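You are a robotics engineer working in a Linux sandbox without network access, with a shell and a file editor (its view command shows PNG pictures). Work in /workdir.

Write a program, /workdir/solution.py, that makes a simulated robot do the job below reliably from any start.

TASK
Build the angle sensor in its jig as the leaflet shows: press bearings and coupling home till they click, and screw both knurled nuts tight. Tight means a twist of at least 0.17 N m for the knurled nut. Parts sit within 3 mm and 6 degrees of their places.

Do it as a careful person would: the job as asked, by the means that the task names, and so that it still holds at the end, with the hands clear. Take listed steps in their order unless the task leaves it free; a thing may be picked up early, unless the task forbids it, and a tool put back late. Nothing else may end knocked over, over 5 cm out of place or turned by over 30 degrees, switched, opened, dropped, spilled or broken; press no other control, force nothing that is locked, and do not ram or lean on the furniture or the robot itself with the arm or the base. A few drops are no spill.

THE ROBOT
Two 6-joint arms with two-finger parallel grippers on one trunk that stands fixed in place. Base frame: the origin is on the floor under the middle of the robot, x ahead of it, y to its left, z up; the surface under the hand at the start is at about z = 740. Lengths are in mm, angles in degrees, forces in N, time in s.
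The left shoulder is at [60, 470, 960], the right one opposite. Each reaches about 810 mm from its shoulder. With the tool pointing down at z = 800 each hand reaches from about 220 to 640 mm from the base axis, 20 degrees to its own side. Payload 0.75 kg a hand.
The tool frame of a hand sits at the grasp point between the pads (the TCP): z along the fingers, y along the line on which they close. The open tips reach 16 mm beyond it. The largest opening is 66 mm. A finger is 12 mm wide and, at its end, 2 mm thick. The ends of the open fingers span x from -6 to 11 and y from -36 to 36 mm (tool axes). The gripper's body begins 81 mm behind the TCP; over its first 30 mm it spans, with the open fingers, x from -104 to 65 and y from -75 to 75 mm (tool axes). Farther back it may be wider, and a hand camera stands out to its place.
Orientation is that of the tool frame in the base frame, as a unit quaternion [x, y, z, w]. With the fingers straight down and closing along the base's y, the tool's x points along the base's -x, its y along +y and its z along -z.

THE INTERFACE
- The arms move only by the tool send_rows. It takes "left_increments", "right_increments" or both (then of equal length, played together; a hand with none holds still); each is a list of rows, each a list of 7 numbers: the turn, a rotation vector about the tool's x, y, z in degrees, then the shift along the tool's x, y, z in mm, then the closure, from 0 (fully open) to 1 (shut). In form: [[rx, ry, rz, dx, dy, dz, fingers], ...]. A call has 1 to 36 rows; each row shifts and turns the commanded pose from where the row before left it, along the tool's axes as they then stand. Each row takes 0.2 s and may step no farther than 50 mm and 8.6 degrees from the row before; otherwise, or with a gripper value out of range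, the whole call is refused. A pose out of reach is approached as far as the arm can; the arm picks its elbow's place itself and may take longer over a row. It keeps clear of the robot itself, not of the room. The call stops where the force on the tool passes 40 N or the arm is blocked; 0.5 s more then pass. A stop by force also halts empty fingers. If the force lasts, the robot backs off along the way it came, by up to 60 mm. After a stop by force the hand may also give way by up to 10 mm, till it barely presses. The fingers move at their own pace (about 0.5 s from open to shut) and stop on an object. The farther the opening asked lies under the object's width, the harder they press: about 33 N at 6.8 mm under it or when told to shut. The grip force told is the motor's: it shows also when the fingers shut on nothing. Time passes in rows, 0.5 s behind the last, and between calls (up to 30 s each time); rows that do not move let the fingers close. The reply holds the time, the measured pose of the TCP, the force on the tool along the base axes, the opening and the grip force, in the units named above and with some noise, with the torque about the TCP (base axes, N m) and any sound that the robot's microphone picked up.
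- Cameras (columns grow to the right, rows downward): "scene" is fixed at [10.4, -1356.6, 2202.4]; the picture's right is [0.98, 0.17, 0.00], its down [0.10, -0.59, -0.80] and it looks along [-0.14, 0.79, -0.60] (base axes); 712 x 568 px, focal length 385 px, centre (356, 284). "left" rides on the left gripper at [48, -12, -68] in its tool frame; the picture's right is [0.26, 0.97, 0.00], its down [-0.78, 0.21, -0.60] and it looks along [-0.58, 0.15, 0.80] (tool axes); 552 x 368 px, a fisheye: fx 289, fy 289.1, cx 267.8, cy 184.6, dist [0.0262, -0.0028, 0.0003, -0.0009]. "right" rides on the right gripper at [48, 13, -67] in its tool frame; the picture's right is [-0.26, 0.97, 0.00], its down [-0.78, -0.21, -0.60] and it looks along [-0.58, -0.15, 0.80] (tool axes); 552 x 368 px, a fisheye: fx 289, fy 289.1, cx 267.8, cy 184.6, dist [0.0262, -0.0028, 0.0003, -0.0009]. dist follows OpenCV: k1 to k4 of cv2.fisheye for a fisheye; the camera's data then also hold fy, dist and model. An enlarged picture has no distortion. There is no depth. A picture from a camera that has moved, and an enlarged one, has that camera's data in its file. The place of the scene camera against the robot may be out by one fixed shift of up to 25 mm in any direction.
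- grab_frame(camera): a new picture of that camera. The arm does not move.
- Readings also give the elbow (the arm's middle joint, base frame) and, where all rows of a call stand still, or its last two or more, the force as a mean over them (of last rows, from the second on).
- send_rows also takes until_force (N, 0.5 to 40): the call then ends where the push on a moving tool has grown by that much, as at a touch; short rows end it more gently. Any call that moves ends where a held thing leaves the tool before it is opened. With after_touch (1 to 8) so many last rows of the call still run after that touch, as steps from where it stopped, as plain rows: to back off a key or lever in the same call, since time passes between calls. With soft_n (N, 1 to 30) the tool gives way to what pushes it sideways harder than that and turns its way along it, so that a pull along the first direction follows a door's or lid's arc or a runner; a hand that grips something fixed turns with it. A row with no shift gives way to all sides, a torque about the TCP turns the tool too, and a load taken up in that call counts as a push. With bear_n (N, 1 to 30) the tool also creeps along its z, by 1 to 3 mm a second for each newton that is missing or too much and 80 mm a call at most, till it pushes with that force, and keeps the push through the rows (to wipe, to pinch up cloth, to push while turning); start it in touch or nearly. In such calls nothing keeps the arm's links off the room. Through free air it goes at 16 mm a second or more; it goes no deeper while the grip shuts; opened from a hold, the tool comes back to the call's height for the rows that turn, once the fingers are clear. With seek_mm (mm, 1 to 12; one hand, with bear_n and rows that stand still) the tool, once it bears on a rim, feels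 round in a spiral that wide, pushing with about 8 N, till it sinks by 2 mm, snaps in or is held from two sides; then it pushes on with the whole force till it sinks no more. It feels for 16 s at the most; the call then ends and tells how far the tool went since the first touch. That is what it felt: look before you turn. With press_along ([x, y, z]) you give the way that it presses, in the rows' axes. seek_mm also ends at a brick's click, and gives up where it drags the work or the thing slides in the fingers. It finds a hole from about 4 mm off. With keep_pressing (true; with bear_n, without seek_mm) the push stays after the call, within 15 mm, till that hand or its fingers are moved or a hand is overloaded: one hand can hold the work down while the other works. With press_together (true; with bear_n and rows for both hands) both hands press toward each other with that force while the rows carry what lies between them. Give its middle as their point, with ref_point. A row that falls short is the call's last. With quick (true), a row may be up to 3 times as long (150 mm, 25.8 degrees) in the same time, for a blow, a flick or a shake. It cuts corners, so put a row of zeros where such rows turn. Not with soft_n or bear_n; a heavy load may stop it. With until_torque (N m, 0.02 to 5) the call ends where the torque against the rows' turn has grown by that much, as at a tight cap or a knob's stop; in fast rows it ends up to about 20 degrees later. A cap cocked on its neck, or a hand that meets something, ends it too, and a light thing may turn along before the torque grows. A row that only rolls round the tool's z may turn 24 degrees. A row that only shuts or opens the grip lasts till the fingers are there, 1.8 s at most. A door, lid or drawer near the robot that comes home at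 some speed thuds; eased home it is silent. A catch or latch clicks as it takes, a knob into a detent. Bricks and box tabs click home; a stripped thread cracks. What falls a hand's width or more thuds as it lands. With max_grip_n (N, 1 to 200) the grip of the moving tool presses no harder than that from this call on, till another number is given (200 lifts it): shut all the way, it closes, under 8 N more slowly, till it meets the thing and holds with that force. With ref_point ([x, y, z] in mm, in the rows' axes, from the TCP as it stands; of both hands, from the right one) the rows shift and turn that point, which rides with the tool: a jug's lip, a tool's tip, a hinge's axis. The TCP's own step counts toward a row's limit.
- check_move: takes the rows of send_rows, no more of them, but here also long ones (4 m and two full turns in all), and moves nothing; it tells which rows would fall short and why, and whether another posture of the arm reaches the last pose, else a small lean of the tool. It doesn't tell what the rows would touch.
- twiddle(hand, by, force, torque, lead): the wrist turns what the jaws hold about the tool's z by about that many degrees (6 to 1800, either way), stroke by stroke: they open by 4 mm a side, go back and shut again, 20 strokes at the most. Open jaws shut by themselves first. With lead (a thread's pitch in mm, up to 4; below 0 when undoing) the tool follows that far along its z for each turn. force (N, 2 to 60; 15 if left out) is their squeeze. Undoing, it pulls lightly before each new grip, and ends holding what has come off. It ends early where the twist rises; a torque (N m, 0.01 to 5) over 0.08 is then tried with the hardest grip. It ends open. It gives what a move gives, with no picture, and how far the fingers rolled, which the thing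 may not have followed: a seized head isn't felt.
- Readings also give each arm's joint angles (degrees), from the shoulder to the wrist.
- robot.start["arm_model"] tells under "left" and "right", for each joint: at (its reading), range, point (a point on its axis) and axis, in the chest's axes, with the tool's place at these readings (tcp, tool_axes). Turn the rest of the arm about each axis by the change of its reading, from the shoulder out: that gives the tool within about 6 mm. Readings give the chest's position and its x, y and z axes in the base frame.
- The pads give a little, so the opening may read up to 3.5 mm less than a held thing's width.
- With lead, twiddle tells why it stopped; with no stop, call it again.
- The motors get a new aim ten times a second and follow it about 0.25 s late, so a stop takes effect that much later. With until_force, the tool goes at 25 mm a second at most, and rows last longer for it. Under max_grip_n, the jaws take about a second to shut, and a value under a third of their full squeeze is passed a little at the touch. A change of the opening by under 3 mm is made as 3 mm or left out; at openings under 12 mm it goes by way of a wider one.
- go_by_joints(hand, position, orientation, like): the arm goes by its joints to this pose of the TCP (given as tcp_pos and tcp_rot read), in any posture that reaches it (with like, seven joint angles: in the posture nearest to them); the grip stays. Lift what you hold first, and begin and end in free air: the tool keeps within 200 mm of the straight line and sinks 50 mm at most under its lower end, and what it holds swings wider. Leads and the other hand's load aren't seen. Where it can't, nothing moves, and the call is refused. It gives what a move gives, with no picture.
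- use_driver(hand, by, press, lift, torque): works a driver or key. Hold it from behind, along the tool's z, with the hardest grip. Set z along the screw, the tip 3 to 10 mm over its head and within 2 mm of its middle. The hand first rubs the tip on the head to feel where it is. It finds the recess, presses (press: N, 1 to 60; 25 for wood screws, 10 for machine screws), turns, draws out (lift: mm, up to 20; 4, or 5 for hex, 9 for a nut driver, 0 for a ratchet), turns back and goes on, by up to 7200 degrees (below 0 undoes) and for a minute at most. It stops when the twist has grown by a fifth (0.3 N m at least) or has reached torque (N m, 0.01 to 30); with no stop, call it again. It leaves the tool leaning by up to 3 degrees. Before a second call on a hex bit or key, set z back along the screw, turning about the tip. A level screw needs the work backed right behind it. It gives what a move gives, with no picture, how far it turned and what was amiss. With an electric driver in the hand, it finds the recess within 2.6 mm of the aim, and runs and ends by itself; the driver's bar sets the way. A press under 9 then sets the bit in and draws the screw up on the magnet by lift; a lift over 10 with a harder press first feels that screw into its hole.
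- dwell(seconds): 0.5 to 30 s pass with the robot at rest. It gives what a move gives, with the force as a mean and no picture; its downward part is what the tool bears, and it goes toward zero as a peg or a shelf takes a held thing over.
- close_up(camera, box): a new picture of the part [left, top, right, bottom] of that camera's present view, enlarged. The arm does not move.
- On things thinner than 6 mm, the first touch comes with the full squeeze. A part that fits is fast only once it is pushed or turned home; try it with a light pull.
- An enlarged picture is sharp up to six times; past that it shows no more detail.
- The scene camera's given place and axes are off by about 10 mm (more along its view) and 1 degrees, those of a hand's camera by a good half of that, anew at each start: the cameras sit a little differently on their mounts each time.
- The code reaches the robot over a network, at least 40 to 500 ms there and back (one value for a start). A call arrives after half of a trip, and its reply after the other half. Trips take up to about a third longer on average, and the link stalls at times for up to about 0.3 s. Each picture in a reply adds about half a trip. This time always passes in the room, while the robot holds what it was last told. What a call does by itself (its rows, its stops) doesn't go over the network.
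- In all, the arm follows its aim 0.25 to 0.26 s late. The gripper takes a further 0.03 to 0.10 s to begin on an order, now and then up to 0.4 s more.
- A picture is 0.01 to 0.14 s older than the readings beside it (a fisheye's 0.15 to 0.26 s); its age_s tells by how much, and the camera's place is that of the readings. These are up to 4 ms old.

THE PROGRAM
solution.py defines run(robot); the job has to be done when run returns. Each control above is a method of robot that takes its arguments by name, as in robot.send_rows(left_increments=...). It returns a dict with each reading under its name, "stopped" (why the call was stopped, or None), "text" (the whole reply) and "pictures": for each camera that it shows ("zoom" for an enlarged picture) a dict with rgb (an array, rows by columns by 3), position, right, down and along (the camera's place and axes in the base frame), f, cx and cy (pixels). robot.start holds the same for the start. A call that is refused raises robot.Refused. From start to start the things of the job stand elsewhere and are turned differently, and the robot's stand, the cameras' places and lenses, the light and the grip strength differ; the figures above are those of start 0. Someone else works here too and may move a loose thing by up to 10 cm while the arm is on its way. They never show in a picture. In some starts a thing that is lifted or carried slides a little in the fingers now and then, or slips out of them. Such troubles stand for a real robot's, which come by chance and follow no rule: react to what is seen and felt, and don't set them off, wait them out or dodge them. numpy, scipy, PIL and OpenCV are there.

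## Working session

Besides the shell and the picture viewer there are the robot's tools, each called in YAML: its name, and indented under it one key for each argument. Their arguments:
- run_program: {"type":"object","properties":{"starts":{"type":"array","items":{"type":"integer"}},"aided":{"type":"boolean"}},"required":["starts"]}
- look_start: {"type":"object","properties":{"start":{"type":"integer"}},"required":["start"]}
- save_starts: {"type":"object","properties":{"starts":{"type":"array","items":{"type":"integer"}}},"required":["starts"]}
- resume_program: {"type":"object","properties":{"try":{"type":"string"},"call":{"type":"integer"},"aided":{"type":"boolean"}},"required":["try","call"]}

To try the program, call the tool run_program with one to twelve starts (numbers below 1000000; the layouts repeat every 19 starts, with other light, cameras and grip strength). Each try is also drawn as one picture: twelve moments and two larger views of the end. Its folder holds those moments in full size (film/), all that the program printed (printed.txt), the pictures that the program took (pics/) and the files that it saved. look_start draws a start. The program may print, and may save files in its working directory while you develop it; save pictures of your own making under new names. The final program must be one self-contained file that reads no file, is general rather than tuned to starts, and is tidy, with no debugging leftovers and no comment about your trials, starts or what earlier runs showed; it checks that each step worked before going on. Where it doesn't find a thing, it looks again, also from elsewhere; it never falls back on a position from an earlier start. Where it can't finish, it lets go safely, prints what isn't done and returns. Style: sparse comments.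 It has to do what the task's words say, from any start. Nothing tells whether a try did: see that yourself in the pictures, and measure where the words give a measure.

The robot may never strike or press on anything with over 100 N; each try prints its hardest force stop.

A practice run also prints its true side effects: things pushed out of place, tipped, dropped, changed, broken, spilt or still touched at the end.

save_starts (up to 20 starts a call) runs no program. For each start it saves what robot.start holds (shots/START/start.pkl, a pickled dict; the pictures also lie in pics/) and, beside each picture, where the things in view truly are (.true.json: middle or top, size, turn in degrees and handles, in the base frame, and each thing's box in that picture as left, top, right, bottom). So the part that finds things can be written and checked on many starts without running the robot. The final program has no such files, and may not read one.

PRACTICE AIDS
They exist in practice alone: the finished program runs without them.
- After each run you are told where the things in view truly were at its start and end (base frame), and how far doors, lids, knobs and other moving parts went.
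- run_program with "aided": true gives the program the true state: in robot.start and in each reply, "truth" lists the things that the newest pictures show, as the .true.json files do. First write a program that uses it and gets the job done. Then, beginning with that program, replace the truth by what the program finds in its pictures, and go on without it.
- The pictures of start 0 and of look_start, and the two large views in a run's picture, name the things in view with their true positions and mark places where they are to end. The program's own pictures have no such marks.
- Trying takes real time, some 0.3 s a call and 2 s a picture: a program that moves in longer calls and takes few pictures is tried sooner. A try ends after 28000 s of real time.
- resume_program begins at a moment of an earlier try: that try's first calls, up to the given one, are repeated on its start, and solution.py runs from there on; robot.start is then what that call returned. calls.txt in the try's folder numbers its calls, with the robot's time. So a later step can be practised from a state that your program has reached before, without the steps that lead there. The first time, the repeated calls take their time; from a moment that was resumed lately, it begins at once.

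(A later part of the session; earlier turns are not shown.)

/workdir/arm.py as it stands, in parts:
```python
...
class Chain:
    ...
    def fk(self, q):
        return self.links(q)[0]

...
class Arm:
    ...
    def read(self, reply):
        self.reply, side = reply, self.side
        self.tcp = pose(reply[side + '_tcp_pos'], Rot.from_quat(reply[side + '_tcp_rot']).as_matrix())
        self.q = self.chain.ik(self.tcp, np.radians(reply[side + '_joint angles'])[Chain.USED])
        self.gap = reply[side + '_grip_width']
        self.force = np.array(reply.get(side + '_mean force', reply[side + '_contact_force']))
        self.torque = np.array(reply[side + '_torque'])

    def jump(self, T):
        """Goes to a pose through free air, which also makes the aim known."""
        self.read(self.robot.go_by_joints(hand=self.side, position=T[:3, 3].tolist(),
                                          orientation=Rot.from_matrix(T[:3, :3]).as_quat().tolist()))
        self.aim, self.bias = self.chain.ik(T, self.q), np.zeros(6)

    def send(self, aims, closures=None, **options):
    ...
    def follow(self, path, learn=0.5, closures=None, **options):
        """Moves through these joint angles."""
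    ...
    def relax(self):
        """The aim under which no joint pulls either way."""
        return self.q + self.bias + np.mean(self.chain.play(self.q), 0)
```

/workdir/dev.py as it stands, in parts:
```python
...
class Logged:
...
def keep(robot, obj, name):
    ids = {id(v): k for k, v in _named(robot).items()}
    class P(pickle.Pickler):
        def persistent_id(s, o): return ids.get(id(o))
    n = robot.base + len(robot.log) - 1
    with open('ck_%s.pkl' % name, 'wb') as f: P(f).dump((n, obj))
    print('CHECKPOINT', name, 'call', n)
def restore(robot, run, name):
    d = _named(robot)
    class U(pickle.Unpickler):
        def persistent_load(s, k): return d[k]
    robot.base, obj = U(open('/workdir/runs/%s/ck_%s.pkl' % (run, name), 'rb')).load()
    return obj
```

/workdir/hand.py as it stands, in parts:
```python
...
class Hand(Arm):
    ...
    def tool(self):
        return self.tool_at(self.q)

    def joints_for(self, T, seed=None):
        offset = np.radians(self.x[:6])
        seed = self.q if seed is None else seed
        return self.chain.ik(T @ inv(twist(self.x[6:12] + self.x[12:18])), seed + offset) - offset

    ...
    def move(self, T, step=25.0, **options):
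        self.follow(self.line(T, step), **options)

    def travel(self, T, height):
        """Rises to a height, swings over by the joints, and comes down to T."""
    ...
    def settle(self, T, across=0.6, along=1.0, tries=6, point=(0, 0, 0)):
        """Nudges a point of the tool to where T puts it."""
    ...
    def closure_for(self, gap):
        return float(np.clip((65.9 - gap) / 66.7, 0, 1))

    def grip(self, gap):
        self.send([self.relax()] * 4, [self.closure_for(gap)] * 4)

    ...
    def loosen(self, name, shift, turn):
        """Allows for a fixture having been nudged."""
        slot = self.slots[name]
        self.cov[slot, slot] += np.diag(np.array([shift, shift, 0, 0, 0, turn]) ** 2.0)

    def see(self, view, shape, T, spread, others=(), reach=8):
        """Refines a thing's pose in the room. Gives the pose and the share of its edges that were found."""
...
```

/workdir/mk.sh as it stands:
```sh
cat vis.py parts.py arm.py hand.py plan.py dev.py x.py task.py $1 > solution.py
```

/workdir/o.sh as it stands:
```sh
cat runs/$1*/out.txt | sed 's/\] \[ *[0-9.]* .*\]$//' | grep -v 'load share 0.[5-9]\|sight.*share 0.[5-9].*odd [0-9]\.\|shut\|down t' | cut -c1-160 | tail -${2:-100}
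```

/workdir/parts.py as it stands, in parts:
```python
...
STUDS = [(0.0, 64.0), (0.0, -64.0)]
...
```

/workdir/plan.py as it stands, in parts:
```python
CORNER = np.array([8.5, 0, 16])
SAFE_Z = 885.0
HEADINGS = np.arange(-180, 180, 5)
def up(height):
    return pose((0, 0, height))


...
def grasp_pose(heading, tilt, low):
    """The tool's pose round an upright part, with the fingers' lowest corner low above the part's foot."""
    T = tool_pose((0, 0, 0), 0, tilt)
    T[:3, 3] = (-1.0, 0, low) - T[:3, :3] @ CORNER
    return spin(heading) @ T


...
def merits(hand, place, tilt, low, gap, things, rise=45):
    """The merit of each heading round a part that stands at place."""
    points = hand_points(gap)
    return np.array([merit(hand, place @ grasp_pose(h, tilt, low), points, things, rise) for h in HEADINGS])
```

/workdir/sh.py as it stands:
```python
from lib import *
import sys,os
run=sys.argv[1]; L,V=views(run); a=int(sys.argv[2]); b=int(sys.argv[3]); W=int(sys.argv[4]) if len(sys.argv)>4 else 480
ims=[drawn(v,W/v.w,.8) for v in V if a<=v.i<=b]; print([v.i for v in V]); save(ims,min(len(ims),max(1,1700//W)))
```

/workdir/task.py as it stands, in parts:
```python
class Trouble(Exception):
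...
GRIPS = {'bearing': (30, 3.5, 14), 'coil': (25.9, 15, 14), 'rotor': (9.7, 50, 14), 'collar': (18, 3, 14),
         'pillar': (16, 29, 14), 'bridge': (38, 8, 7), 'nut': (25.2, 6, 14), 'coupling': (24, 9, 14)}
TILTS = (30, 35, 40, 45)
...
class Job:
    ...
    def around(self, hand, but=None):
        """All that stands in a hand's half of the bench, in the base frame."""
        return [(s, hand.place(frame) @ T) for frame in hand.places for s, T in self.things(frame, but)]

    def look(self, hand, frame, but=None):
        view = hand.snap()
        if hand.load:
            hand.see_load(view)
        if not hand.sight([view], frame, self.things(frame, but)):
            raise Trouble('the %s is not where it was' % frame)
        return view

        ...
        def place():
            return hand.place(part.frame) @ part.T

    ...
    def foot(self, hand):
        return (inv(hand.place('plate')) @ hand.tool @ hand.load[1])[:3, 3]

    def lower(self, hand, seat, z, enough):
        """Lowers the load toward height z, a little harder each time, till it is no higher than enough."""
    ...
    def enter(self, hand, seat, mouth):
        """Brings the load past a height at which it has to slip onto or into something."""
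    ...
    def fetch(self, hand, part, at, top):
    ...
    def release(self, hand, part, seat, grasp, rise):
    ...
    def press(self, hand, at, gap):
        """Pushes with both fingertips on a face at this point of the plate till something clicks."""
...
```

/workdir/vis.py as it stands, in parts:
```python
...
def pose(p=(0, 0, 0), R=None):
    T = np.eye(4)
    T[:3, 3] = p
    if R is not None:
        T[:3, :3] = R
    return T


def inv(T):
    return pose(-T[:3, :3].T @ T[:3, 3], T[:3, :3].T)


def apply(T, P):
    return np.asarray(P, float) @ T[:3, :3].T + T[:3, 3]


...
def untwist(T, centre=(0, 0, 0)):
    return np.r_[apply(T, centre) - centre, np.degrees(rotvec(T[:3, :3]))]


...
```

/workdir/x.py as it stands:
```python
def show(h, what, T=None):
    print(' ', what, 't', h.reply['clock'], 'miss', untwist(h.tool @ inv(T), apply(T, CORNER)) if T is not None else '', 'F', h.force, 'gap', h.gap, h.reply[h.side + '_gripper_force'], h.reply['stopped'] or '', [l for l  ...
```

```bash
cd /workdir; sh o.sh 030 | grep -v 'see share'
```

```text
0 T [ 0.17 -0.08  0.09] [-7.2 -8.4  2.1] [-0.16 -0.19 -0.61  0.24 -0.2  -0.94] [([541.0, -64.0, 823.0], -32.0, 0)] 684.0
z 55.28055555555556 55.49933227351369
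1 T [0.12 0.08 0.08] [-7.  -7.9  2.3] [-0.16  0.1  -1.15  0.2  -0.07 -1.01] [([541.0, -63.0, 822.0], -150.0, 0)] 696.6
2 T [ 0.26 -0.15  0.07] [-4.4 -6.3  0. ] [ 0.77 -0.33 -2.03  0.48 -0.12 -1.16] [([541.0, -63.0, 822.0], 89.0, 0)] 708.0
3 T [0.16 0.07 0.07] [ -8.9 -10.4   3.5] [ 0.48 -0.12  0.17  0.46 -0.08 -0.68] [([541.0, -63.0, 822.0], -30.0, 0)] 719.3
z 54.32222222222223 54.49343033303012
4 T [ 0.11 -0.03  0.07] [-4.4 -5.7  0. ] [ 0.85 -0.17 -0.47  0.62 -0.3  -0.8 ] [([540.0, -63.0, 821.0], -149.0, 0)] 732.0
5 T [ 0.16 -0.12  0.07] [-5.6 -7.4  0.3] [ 0.1  -0.04 -1.74  0.27  0.02 -0.67] [([541.0, -63.0, 821.0], 93.0, 0)] 743.4
6 T [ 0.19 -0.08  0.08] [-6.6 -7.2  1. ] [ 0.67 -0.18 -0.53  0.37  0.01 -0.99] [([541.0, -64.0, 821.0], -28.0, 0)] 754.5
  sight plate share 0.56 odd 10.3 [ 0.41  0.01 -0.02 -0.02 -0.07 -0.04
z 53.3638888888889 53.660495972736385
7 T [0.2  0.01 0.1 ] [-6.7 -8.   2.9] [ 1.11 -0.28  0.4   0.63 -0.32 -1.01] [([541.0, -63.0, 820.0], -150.0, 0)] 767.1
8 T [ 0.26 -0.06  0.07] [-3.1 -5.   0.7] [ 1.43 -0.7  -0.27  0.76 -0.47 -0.74] [([540.0, -63.0, 820.0], 92.0, 0)] 778.4
9 T [ 0.2  -0.11  0.04] [-4.4 -4.3  0.2] [ 0.1  -0.13 -0.25  0.73  0.07 -0.38] [([540.0, -63.0, 820.0], -27.0, 0)] 789.8
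z 52.40555555555557 52.58999955295235
10 T [ 0.2  -0.06  0.11] [-2.6 -5.3  0.1] [ 0.52 -0.09  0.08  0.77 -0.2  -0.6 ] [([540.0, -64.0, 819.0], -147.0, 0)] 802.4
11 T [0.02 0.02 0.07] [-3.9 -6.1  0.3] [-0.29  0.19 -0.78  0.45 -0.17 -0.35] [([540.0, -64.0, 819.0], 96.0, 0)] 813.6
12 T [0.16 0.   0.07] [-5.  -6.3  2.8] [ 0.34 -0.09  0.33  0.51 -0.28 -0.56] [([541.0, -63.0, 819.0], -26.0, 0)] 824.7
z 51.447222222222244 51.51073029193287
13 T [0.1  0.04 0.09] [-2.3 -4.8  0. ] [ 0.35 -0.36 -0.35  0.49 -0.4  -0.25] [([540.0, -64.0, 818.0], -144.0, 0)] 837.1
14 T [ 0.19 -0.01  0.11] [-3.6 -5.6  1.5] [-0.58 -0.21 -0.71  0.39 -0.43 -0.76] [([540.0, -64.0, 818.0], 99.0, 0)] 848.2
15 T [0.21 0.02 0.05] [-2.7 -5.3  1.4] [-0.49 -0.26 -1.29  0.43 -0.17 -0.75] [([540.0, -64.0, 818.0], -18.0, 0)] 859.6
z 50.488888888888916 50.52393669086689
CHECKPOINT nearly call 537
```

```bash
cd /workdir; cat > e.py <<'E'
def nut(h): return [(t['centre'], t['yaw'], t['tilt']) for t in h.reply.get('truth', []) if ('nut' in t['name'] and t['centre'][2] > 790) or 'stator' in t['name']]
@logged
def run(robot):
    j = restore(robot, '030_start1', 'nearly'); L, R, P = j.left, j.right, j.parts
    h, part, at = R, P[8], (*STUDS[1], 57); tilt = 35; z = 50.3
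    G = lambda a, dz: h.place('plate') @ pose((*at[:2], z + dz)) @ grasp_pose(a, tilt, 7)
    def sweep(a0, a1, dz, **kw):
        path = [h.q]
        for a in np.linspace(a0, a1, int(abs(a1 - a0) / 7.5) + 2)[1:]: path.append(h.joints_for(G(a, dz), path[-1]))
        h.follow(path[1:], **kw)
    for n in (10, 10, 10, 14, 20):
        h.send([h.relax()] * 6, [1] * 6, max_grip_n=n); show(h, 'shut %d' % n, G(100, 0))
        for a in (100, 71, 42, 13):
            sweep(a, a - 29, 0, learn=0); print(a - 29, 'T', h.torque, h.force, untwist(h.tool @ inv(G(a - 29, 0)), apply(G(a - 29, 0), CORNER)), nut(h), [l for l in h.reply['text'].split('\n') if 'hear' in l])
        h.grip(33); sweep(-16, 100, 0)
    print(h.reply['truth'])
E
sh mk.sh e.py
```

```text
(no output)
```

resume_program:
  try: "030_start1"
  call: 537
  aided: true

```text
start 1: the program ran to its end; ended at 940 s after 35 calls; force stops 0; side effects: none; picture: runs/031_start1/film.png
truly, at the start (base frame, mm): red coil middle [403.0, 236.0, 759.0], turned -88.0 degrees; yellow coil middle [463.0, 306.0, 759.0], turned -88.0 degrees; blue coil middle [401.0, 304.0, 759.0], turned -88.0 degrees; red coil middle [467.0, 170.0, 759.0], turned -88.0 degrees; yellow coil middle [405.0, 168.0, 759.0], turned -88.0 degrees; blue coil middle [465.0, 238.0, 759.0], turned -88.0 degrees; sensor rotor middle [519.0, -235.0, 784.0], turned -88.0 degrees; brass collar middle [451.0, -288.0, 751.0], turned -88.0 degrees; bearing bridge middle [591.0, -302.0, 752.0], turned -88.0 degrees; white pillar middle [523.0, -335.0, 767.0], turned -88.0 degrees; white pillar middle [525.0, -390.0, 767.0], turned -88.0 degrees; ball bearing middle [527.0, 280.0, 750.0], turned -88.0 degrees; knurled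 nut middle [453.0, -340.0, 753.0], turned -88.0 degrees; ball bearing middle [530.0, 200.0, 750.0], turned -88.0 degrees; knurled nut middle [455.0, -396.0, 753.0], turned -88.0 degrees; shaft coupling middle [448.0, -230.0, 759.0], turned -88.0 degrees
truly, at the end (base frame, mm): red coil middle [523.0, 31.0, 773.0], turned 164.0 degrees; yellow coil middle [576.0, 0.0, 773.0], turned -40.0 degrees; blue coil middle [559.0, 31.0, 773.0], turned -78.0 degrees; red coil middle [558.0, -31.0, 773.0], turned -35.0 degrees; yellow coil middle [504.0, 0.0, 773.0], turned -117.0 degrees; blue coil middle [522.0, -31.0, 773.0], turned -180.0 degrees; sensor rotor middle [541.0, 0.0, 797.0], turned -127.0 degrees; bearing bridge middle [541.0, 0.0, 808.0], turned -90.0 degrees; white pillar middle [541.0, 64.0, 781.0], turned -8.0 degrees; white pillar middle [541.0, -64.0, 781.0], turned -115.0 degrees; ball bearing middle [541.0, 0.0, 815.0], turned -175.0 degrees; knurled nut middle [453.0, -340.0, 753.0], turned -88.0 degrees; knurled nut middle [540.0, -64.0, 817.0], turned 72.0 degrees; shaft coupling middle [449.0, -230.0, 759.0], turned -88.0 degrees; stator plate middle [540.0, 0.0, 784.0], turned -90.0 degrees; coil holder middle [461.0, 238.0, 743.0], turned -88.0 degrees
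calls 35 real 246 cpu 1
```

```bash
cd /workdir; cat runs/031*/out.txt | head -25 | cut -c1-200; tail -1 runs/031*/out.txt | grep -o "{'name': 'knurled[^}]*}"; ls runs/031*
```

```text
  shut 10 t 868.3 miss [0.   0.41 0.67 0.05 0.32 0.12] F [1.27 0.68 0.38] gap 24.4 9.1  []
71 T [-0.01  0.15  0.1 ] [5.2 2.4 0. ] [-0.14  0.28  0.41  0.34 -0.15  0.2 ] [([540.0, -64.0, 818.0], -46.0, 0), ([540.0, 0.0, 784.0], -90.0, 0)] []
42 T [0.03 0.11 0.02] [ 5.4  4.3 -1.4] [ 0.38 -0.06  0.2   0.31  0.09 -0.04] [([540.0, -64.0, 817.0], -74.0, 0), ([540.0, 0.0, 784.0], -90.0, 0)] []
13 T [ 0.16 -0.02  0.04] [-3.9 -4.2  0.9] [ 0.53 -0.35  0.03  0.25 -0.2  -0.44] [([540.0, -64.0, 817.0], -102.0, 0), ([540.0, 0.0, 784.0], -90.0, 0)] []
-16 T [ 0.13 -0.02  0.09] [-3.5 -6.   0.7] [-0.75 -0.37  0.03  0.42 -0.22 -0.38] [([540.0, -64.0, 817.0], -123.0, 0), ([540.0, 0.0, 784.0], -90.0, 0)] []
  shut 10 t 883.3 miss [-0.72 -1.02 -0.4  -0.13 -0.18  0.28] F [ 2.32  1.83 -0.02] gap 23.7 9.6  []
71 T [-0.03  0.16  0.1 ] [3.2 1.6 0.2] [-0.17 -0.34 -0.61  0.21  0.46  0.21] [([541.0, -64.0, 817.0], -152.0, 0), ([541.0, 0.0, 784.0], -90.0, 0)] []
42 T [-0.04  0.17  0.05] [ 2.2  1.5 -0.4] [ 0.31 -0.49 -1.1   0.01  0.24 -0.12] [([541.0, -64.0, 817.0], 178.0, 0), ([541.0, 0.0, 784.0], -90.0, 0)] []
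13 T [0.15 0.03 0.05] [-5.1 -6.5  2.2] [ 0.07 -0.45 -1.06  0.26 -0.05 -0.55] [([540.0, -64.0, 817.0], 149.0, 0), ([540.0, 0.0, 784.0], -90.0, 0)] []
-16 T [ 0.16 -0.01  0.07] [-1.3 -5.1 -0.1] [-0.56 -0.4  -1.07  0.65 -0.15 -0.32] [([540.0, -64.0, 817.0], 120.0, 0), ([540.0, 0.0, 784.0], -90.0, 0)] []
  shut 10 t 897.9 miss [-0.17  0.6   0.46  0.27 -0.04  0.24] F [ 0.23  0.66 -0.04] gap 24.1 9.3  []
71 T [-0.1   0.11  0.09] [ 2.8  0.8 -0.8] [ 0.15  0.64 -0.03  0.02  0.08  0.17] [([540.0, -64.0, 817.0], 90.0, 0), ([540.0, 0.0, 784.0], -90.0, 0)] []
42 T [-0.02  0.1   0.  ] [ 5.3  3.9 -0.8] [ 1.46  0.65 -0.24  0.31  0.01 -0.45] [([540.0, -64.0, 817.0], 82.0, 0), ([540.0, 0.0, 784.0], -90.0, 0)] []
13 T [ 0.08 -0.01  0.07] [-3.7 -6.   1.2] [ 1.72 -0.02  0.13  0.09 -0.45 -0.63] [([540.0, -64.0, 817.0], 81.0, 0), ([540.0, 0.0, 784.0], -90.0, 0)] []
-16 T [ 0.05 -0.05  0.1 ] [-4.5 -6.7  1.6] [ 0.48 -0.88  0.01  0.48 -0.11 -0.48] [([540.0, -64.0, 817.0], 80.0, 0), ([540.0, 0.0, 784.0], -90.0, 0)] []
  shut 14 t 912.5 miss [ 0.03 -0.27  0.18  0.06  0.27  0.27] F [3.72 1.9  0.35] gap 24.1 12.5  []
71 T [0.   0.08 0.09] [ 5.1  4.1 -1.8] [ 0.51  1.05 -0.09  0.27 -0.06  0.22] [([540.0, -64.0, 817.0], 78.0, 0), ([540.0, 0.0, 784.0], -90.0, 0)] []
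42 T [-0.01  0.1   0.  ] [ 5.7  4.4 -2.2] [1.25 0.38 0.11 0.29 0.08 0.07] [([540.0, -64.0, 817.0], 77.0, 0), ([540.0, 0.0, 784.0], -90.0, 0)] []
13 T [ 0.11 -0.02  0.09] [-3.9 -4.6  0.7] [ 1.12 -0.52  0.22  0.22 -0.2  -0.32] [([540.0, -64.0, 817.0], 76.0, 0), ([540.0, 0.0, 784.0], -90.0, 0)] []
-16 T [ 0.07 -0.05  0.15] [-3.9 -5.7  0.9] [ 0.29 -0.61  0.01  0.41 -0.1  -0.26] [([540.0, -64.0, 817.0], 76.0, 0), ([540.0, 0.0, 784.0], -90.0, 0)] []
  shut 20 t 927.0 miss [-0.09  1.32 -0.15 -0.18 -0.1   0.06] F [-0.67 -0.2   0.16] gap 24.1 18.9  []
71 T [-0.04  0.11  0.17] [ 7.9  3.7 -0.7] [ 0.38  0.5   0.04  0.34 -0.25  0.51] [([540.0, -64.0, 817.0], 73.0, 0), ([540.0, 0.0, 784.0], -90.0, 0)] []
42 T [-0.02  0.12  0.08] [5.2 3.1 0. ] [ 1.06 -0.01 -0.12  0.23 -0.1   0.05] [([540.0, -64.0, 817.0], 73.0, 0), ([540.0, 0.0, 784.0], -90.0, 0)] []
13 T [0.11 0.   0.16] [-3.3 -5.3  0.8] [ 0.34 -0.41 -0.26  0.07 -0.37  0.22] [([540.0, -64.0, 817.0], 72.0, 0), ([540.0, 0.0, 784.0], -90.0, 0)] []
-16 T [ 0.11 -0.04  0.2 ] [-3.9 -4.7  0.7] [-1.68 -0.02 -0.17  0.25 -0.05  0.28] [([540.0, -64.0, 817.0], 72.0, 0), ([540.0, 0.0, 784.0], -90.0, 0)] []
{'name': 'knurled nut', 'centre': [453.0, -340.0, 753.0], 'size': [25.0, 25.0, 14.0], 'yaw': -88.0, 'tilt': 0, 'foot_top_z': [746.0, 760.0]}
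{'name': 'knurled nut', 'centre': [540.0, -64.0, 817.0], 'size': [25.0, 25.0, 14.0], 'yaw': 72.0, 'tilt': 0, 'foot_top_z': [810.0, 824.0]}
calls.txt
film
film.png
log.pkl
out.txt
pics
printed.txt
solution.py
```

```bash
cd /workdir; cat > e.py <<'E'
def nut(h): return [(t['centre'], t['yaw'], t['tilt']) for t in h.reply.get('truth', []) if ('nut' in t['name'] and t['centre'][2] > 790) or 'stator' in t['name']]
@logged
def run(robot):
    j = restore(robot, '030_start1', 'nearly'); L, R, P = j.left, j.right, j.parts
    h, part, at = R, P[8], (*STUDS[1], 57); tilt = 35; z = 50.3
    G = lambda a, dz: h.place('plate') @ pose((*at[:2], z + dz)) @ grasp_pose(a, tilt, 7)
    def sweep(a0, a1, dz, step=7.5, **kw):
        path = [h.q]
        for a in np.linspace(a0, a1, int(abs(a1 - a0) / step) + 2)[1:]: path.append(h.joints_for(G(a, dz), path[-1]))
        h.follow(path[1:], **kw)
    for n in (0.12, 0.12, 0.12, 0.2, 0.3, 0.45):
        h.grip(-9); show(h, 'shut %.2f' % n, G(100, 0))
        sweep(100, -15, 0, 4, learn=0, until_torque=n); print('T', h.torque, h.force, untwist(h.tool @ inv(G(100, 0)), apply(G(100, 0), CORNER)), nut(h), h.reply['stopped'], [l for l in h.reply['text'].split('\n') if 'hear' in l])
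        if h.reply['stopped']:
            h.closure = h.closure_for(33); h.read(robot.send_rows(right_increments=[[0] * 6 + [h.closure]] * 4)); print('  opened', untwist(h.tool @ inv(G(100, 0)), apply(G(100, 0), CORNER)), nut(h))
            h.read(robot.send_rows(right_increments=[[0, 0, 0, *(h.tool[:3, :3].T @ [0, 0, 15]), h.closure]] * 2))
            h.jump(h.chain.fk(h.joints_for(G(100, 40)))); h.move(G(100, 15)); j.look(h, 'plate'); h.move(G(100, 0), 5); h.settle(G(100, 0), 1, 1.5, point=CORNER)
        else:
            h.grip(33); sweep(-16, 100, 0)
E
sh mk.sh e.py
```

```text
(no output)
```

resume_program:
  try: "030_start1"
  call: 537
  aided: true

```text
start 1: the program ran to its end; ended at 955 s after 30 calls; force stops 0; side effects: none; picture: runs/032_start1/film.png
truly, at the start (base frame, mm): red coil middle [403.0, 236.0, 759.0], turned -88.0 degrees; yellow coil middle [463.0, 306.0, 759.0], turned -88.0 degrees; blue coil middle [401.0, 304.0, 759.0], turned -88.0 degrees; red coil middle [467.0, 170.0, 759.0], turned -88.0 degrees; yellow coil middle [405.0, 168.0, 759.0], turned -88.0 degrees; blue coil middle [465.0, 238.0, 759.0], turned -88.0 degrees; sensor rotor middle [519.0, -235.0, 784.0], turned -88.0 degrees; brass collar middle [451.0, -288.0, 751.0], turned -88.0 degrees; bearing bridge middle [591.0, -302.0, 752.0], turned -88.0 degrees; white pillar middle [523.0, -335.0, 767.0], turned -88.0 degrees; white pillar middle [525.0, -390.0, 767.0], turned -88.0 degrees; ball bearing middle [527.0, 280.0, 750.0], turned -88.0 degrees; knurled nut middle [453.0, -340.0, 753.0], turned -88.0 degrees; ball bearing middle [530.0, 200.0, 750.0], turned -88.0 degrees; knurled nut middle [455.0, -396.0, 753.0],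 turned -88.0 degrees; shaft coupling middle [448.0, -230.0, 759.0], turned -88.0 degrees
truly, at the end (base frame, mm): red coil middle [522.0, 31.0, 773.0], turned 163.0 degrees; yellow coil middle [576.0, 0.0, 773.0], turned -41.0 degrees; blue coil middle [558.0, 31.0, 773.0], turned -78.0 degrees; red coil middle [558.0, -32.0, 773.0], turned -35.0 degrees; yellow coil middle [504.0, 0.0, 773.0], turned -118.0 degrees; blue coil middle [521.0, -31.0, 773.0], turned -180.0 degrees; sensor rotor middle [540.0, 0.0, 797.0], turned -128.0 degrees; bearing bridge middle [540.0, 0.0, 808.0], turned -90.0 degrees; white pillar middle [541.0, 64.0, 781.0], turned -8.0 degrees; white pillar middle [540.0, -64.0, 781.0], turned -115.0 degrees; ball bearing middle [540.0, 0.0, 815.0], turned -176.0 degrees; knurled nut middle [453.0, -340.0, 753.0], turned -88.0 degrees; knurled nut middle [540.0, -64.0, 817.0], turned 61.0 degrees; shaft coupling middle [449.0, -230.0, 759.0], turned -88.0 degrees; stator plate middle [540.0, 0.0, 784.0], turned -90.0 degrees; coil holder middle [461.0, 238.0, 743.0], turned -88.0 degrees
calls 30 real 238 cpu 1
```

```bash
cd /workdir; cat runs/032*/out.txt | head -40 | cut -c1-380
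```

```text
  shut 0.12 t 867.9 miss [ 0.23  0.19  0.34 -0.02  0.24  0.09] F [ 1.61  1.63 -0.91] gap 23.7 32.8  []
T [0.11 0.02 0.06] [-4.3 -5.7  1. ] [  -0.71    0.63    0.      0.46    0.33 -115.54] [([540.0, -64.0, 817.0], -133.0, 0), ([540.0, 0.0, 784.0], -90.0, 0)] None []
  shut 0.12 t 882.9 miss [-0.23 -0.06  1.15  0.09  0.15  0.15] F [3.44 1.34 1.76] gap 23.7 32.8  []
T [0.19 0.03 0.07] [-4.2 -6.8  2.8] [  -0.77    0.83    0.79    0.51    0.61 -115.83] [([541.0, -64.0, 817.0], 112.0, 0), ([541.0, 0.0, 784.0], -90.0, 0)] None []
  shut 0.12 t 896.7 miss [-0.2  -1.24  0.77  0.11  0.09  0.29] F [-1.75 -1.66  0.25] gap 23.3 33.1  []
T [0.01 0.   0.38] [-4.4 -6.6  2.5] [   0.18    0.8     0.48    0.07   -0.25 -114.74] [([540.0, -64.0, 817.0], 65.0, 0), ([540.0, 0.0, 784.0], -90.0, 0)] None []
  shut 0.20 t 913.0 miss [ 0.2  -0.38  0.23  0.    0.04  0.19] F [-4.77 -2.35 -2.04] gap 23.7 33.1  []
T [-0.01 -0.09  0.39] [-4.3 -6.2  0.5] [  -0.9     0.8     0.2    -0.08   -0.44 -114.45] [([540.0, -64.0, 817.0], 64.0, 0), ([540.0, 0.0, 784.0], -90.0, 0)] None []
  shut 0.30 t 926.8 miss [ 0.27 -0.45  0.25  0.07  0.17  0.06] F [3.71 0.99 2.39] gap 23.7 33.0  []
T [ 0.16 -0.2   0.24] [ 3.6 -3.   0.4] [   6.07   -1.14    1.94    1.23   -0.29 -115.07] [([540.0, -64.0, 817.0], 62.0, 0), ([540.0, 0.0, 784.0], -90.0, 0)] None []
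  shut 0.45 t 940.6 miss [-0.53  0.02 -0.39  0.03 -0.16  0.28] F [2.63 1.73 0.24] gap 23.7 32.8  []
T [-0.01 -0.04  0.02] [ 0.5 -0.5  2.3] [  5.01   3.26   7.16   1.01   0.1  -70.7 ] [([540.0, -64.0, 817.0], 61.0, 0), ([540.0, 0.0, 784.0], -90.0, 0)] stopped in row 19 (right hand): the held thing left the tool; the commanded pose is now the measured one []
  opened [  4.53   3.67   7.36   0.91   0.23 -70.82] [([540.0, -64.0, 817.0], 61.0, 0), ([540.0, 0.0, 784.0], -90.0, 0)]
  sight plate share 0.59 odd 7.4 [-0.44 -0.28 -0.13 -0.05  0.13 -0.09] [0.07 0.15 0.1  0.07 0.07 0.07]
```

```bash
cd /workdir; cat >> task.py <<'E'

    def arc(self, hand, nut, seat):
        """The tilt and the headings, clockwise, of the longest stroke round a nut."""
        width, low, _ = GRIPS['nut']
        place, options = hand.place('plate') @ pose((*nut.T[:2, 3], seat)), []
        for tilt in TILTS:
            free = merits(hand, place, tilt, low, width + 9, self.around(hand, nut), 30) > 1.5
            for run in np.split(HEADINGS, np.flatnonzero(~free)):
                options.append((len(run[1:]), -abs(tilt - 34), tilt, run[1:]))
        _, _, tilt, run = max(options, key=lambda o: o[:2])
        if len(run) < 7:
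            raise Trouble('no room to turn a nut')
        print('arc', tilt, run)  # DEV
        return tilt, run.mean() + np.linspace(0.5, -0.5, 16) * min(np.ptp(run), 120)

    def screw(self, hand, nut, seat):
        """Turns a nut down its stud, stroke by stroke, till the twist shows that it is tight."""
        width, low, _ = GRIPS['nut']
        tilt, arc = self.arc(hand, nut, seat)
        shut, wide = 1.0, hand.closure_for(width + 9)

        def fingers_at(heading, lift=0):
            return hand.place('plate') @ pose(nut.T[:3, 3] + (0, 0, lift)) @ grasp_pose(heading, tilt, low)

        def sweep(headings, closure, lift, learn):
            path = [hand.q] * (1 + (closure != hand.closure))
            for heading in headings:
                path.append(hand.joints_for(fingers_at(heading, lift), path[-1]))
            hand.follow(path[1:], learn, [closure] * (len(path) - 1))

        def measure():
            view = self.look(hand, 'plate')
            T, share = hand.see(view, nut.shape, hand.place('plate') @ nut.T, [0.4, 0.4, 1.5, 1, 1, 1], self.around(hand, nut))
            print('  nut z', nut.T[2, 3], (inv(hand.place('plate')) @ T)[2, 3])  # DEV
            nut.T[2, 3] = (inv(hand.place('plate')) @ T)[2, 3]

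        hand.closure = wide
        hand.travel(fingers_at(arc[0], 25), min(SAFE_Z, hand.tool[2, 3]))
        measure()
        hand.move(fingers_at(arc[0]), 7)
        hand.settle(fingers_at(arc[0]), 1, 1.5, point=CORNER)
        free, tight = {}, 0
        for stroke in range(40):
            if stroke % 3 == 0:
                measure()
            for leg in np.split(arc[1:], 3 if nut.T[2, 3] < seat + 1.4 else 1):
                sweep(leg, shut, -1, 0)
                rise = hand.torque[2] - free.setdefault(leg[-1], min(hand.torque[2], 0.12))
                print('  leg', stroke, '%.0f z %.2f rise %.2f' % (leg[-1], nut.T[2, 3], rise), hand.torque, hand.gap, untwist(hand.tool @ inv(fingers_at(leg[-1])), apply(hand.tool, CORNER)), [t['yaw'] for t in hand.reply.get('truth', []) if 'nut' in t['name'] and t['centre'][1] * hand.sign > 0 and t['centre'][2] > 790], hand.reply['stopped'] or '')  # DEV
                tight = tight + 1 if rise > 0.19 else 0
                if tight == 2:
                    hand.grip(width + 9)
                    hand.move(fingers_at(leg[-1], 25), 6, learn=0)
                    nut.T[2, 3] = seat
                    return
            nut.T[2, 3] = max(nut.T[2, 3] - np.ptp(arc) / 360, seat)
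            sweep(arc[-2::-1], wide, 0, 0.3)
            hand.loosen('plate', 0.3, 0.2)
        raise Trouble('a nut would not get tight')
E
cat > e.py <<'E'
@logged
def run(robot):
    j = restore(robot, '030_start1', 'nearly'); L, R, P = j.left, j.right, j.parts
    P[8].frame, P[8].T = 'plate', pose((*STUDS[1], 50.5)); R.move(up(30) @ R.tool)
    h, part = R, P[11]
    grasp, seat = j.fetch(h, part, (0, 0, 62), 72); j.enter(h, seat, 72); j.lower(h, seat, 60, 60); print(truth(h, 'coupl'))
    seat[2, 3] = z = j.foot(h)[2]; j.release(h, part, seat, grasp, 20); robot.close_up(camera='right', box=[180, 0, 380, 200]); keep(robot, j, 'coupling')
    j.press(h, (0, 0, z + 20), 14); print([t for t in h.reply['truth'] if 'coupl' in t['name']]); robot.close_up(camera='right', box=[180, 0, 380, 200])
E
sh mk.sh e.py
```

```text
(no output)
```

resume_program:
  try: "030_start1"
  call: 537
  aided: true

```text
start 1: the program ran to its end; ended at 912 s after 29 calls; force stops 0; side effects: rs coupling is still touched; picture: runs/033_start1/film.png
truly, at the start (base frame, mm): red coil middle [403.0, 236.0, 759.0], turned -88.0 degrees; yellow coil middle [463.0, 306.0, 759.0], turned -88.0 degrees; blue coil middle [401.0, 304.0, 759.0], turned -88.0 degrees; red coil middle [467.0, 170.0, 759.0], turned -88.0 degrees; yellow coil middle [405.0, 168.0, 759.0], turned -88.0 degrees; blue coil middle [465.0, 238.0, 759.0], turned -88.0 degrees; sensor rotor middle [519.0, -235.0, 784.0], turned -88.0 degrees; brass collar middle [451.0, -288.0, 751.0], turned -88.0 degrees; bearing bridge middle [591.0, -302.0, 752.0], turned -88.0 degrees; white pillar middle [523.0, -335.0, 767.0], turned -88.0 degrees; white pillar middle [525.0, -390.0, 767.0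], turned -88.0 degrees; ball bearing middle [527.0, 280.0, 750.0], turned -88.0 degrees; knurled nut middle [453.0, -340.0, 753.0], turned -88.0 degrees; ball bearing middle [530.0, 200.0, 750.0], turned -88.0 degrees; knurled nut middle [455.0, -396.0, 753.0], turned -88.0 degrees; shaft coupling middle [448.0, -230.0, 759.0], turned -88.0 degrees
truly, at the end (base frame, mm): red coil middle [523.0, 31.0, 773.0], turned 164.0 degrees; blue coil middle [559.0, 31.0, 773.0], turned -78.0 degrees; yellow coil middle [505.0, 0.0, 773.0], turned -117.0 degrees; blue coil middle [522.0, -31.0, 773.0], turned -180.0 degrees; sensor rotor middle [541.0, 1.0, 797.0], turned -128.0 degrees; bearing bridge middle [541.0, 1.0, 808.0], turned -90.0 degrees; white pillar middle [541.0, 64.0, 781.0], turned -8.0 degrees; white pillar middle [541.0, -64.0, 781.0], turned -115.0 degrees; ball bearing middle [541.0, 1.0, 815.0], turned -175.0 degrees; knurled nut middle [453.0, -340.0, 753.0], turned -88.0 degrees; ball bearing middle [541.0, 0.0, 765.0], turned -137.0 degrees; knurled nut middle [541.0, -64.0, 818.0], turned -18.0 degrees; shaft coupling middle [542.0, 2.0, 840.0], turned 0.0 degrees; stator plate middle [541.0, 0.0, 784.0], turned -90.0 degrees; coil holder middle [461.0, 238.0, 743.0], turned -88.0 degrees; leaflet middle [852.0, 5.0, 873.0], turned -102.0 degrees
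EXC Traceback (most recent call last):
  File "solution.py", line 802, in run
    try: main(R)
         ~~~~^^^
  File "solution.py", line 1118, in run
    grasp, seat = j.fetch(h, part, (0, 0, 62), 72); j.enter(h, seat, 72); j.lower(h, seat, 60, 60); print(truth(h, 'coupl'))
                                                                                                          ^^^^^
NameError: name 'truth' is not defined

calls 29 real 110 cpu 2
```

```bash
cd /workdir; sh o.sh 033; python sh.py 033 20 90 420
```

```text
plan coupling [ 12.62  35.   -45.    45.     9.9    8.86]
  see share 0.60 [ 0.06 -0.1  -0.09  0.    0.    0.  
  see share 0.55 [ 0.12 -0.26 -0.13 -0.    0.    0.  
  hover [ 0.24 -0.05 76.57] 900.3
  lower to 68.0 extra 0.0 [-1.27  0.51 70.83] F [-0.5 -1.8  3.8]
  lower to 68.0 extra 2.0 [ 0.1   0.29 70.38] F [0.4 0.6 4.2]
  lower to 68.0 extra 4.0 [ 0.45  0.66 69.57] F [0.7 0.9 5.3]
  lower to 68.0 extra 5.6 [ 1.33  1.19 67.85] F [1.5 2.1 8.1]
  lower to 60.0 extra 0.0 [ 1.51  1.73 67.67] F [-5.3 -6.5  4.1]
  lower to 60.0 extra 2.0 [ 1.88  1.73 67.05] F [-0.3 -1.2 11.2]
  lower to 60.0 extra 4.0 [ 1.96  1.83 66.66] F [ 1.1 -0.2 12.4]
  lower to 60.0 extra 6.0 [ 2.15  1.86 66.49] F [ 0.1 -1.6 14.6]
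Traceback (most recent call last):
  File "solution.py", line 802, in run
    try: main(R)
         ~~~~^^^
  File "solution.py", line 1118, in run
    grasp, seat = j.fetch(h, part, (0, 0, 62), 72); j.enter(h, seat, 72); j.lower(h, seat, 60, 60); print(truth(h, 'coupl'))
                                                                                                          ^^^^^
NameError: name 'truth' is not defined
[5, 8, 13, 16, 19]Traceback (most recent call last):
  File "/workdir/sh.py", line 4, in <module>
    ims=[drawn(v,W/v.w,.8) for v in V if a<=v.i<=b]; print([v.i for v in V]); save(ims,min(len(ims),max(1,1700//W)))
                                                                              ~~~~^^^^^^^^^^^^^^^^^^^^^^^^^^^^^^^^^^
  File "/workdir/dbg.py", line 15, in save
    h=max(i.shape[0] for i in ims);w=max(i.shape[1] for i in ims)
ValueError: max() iterable argument is empty
```

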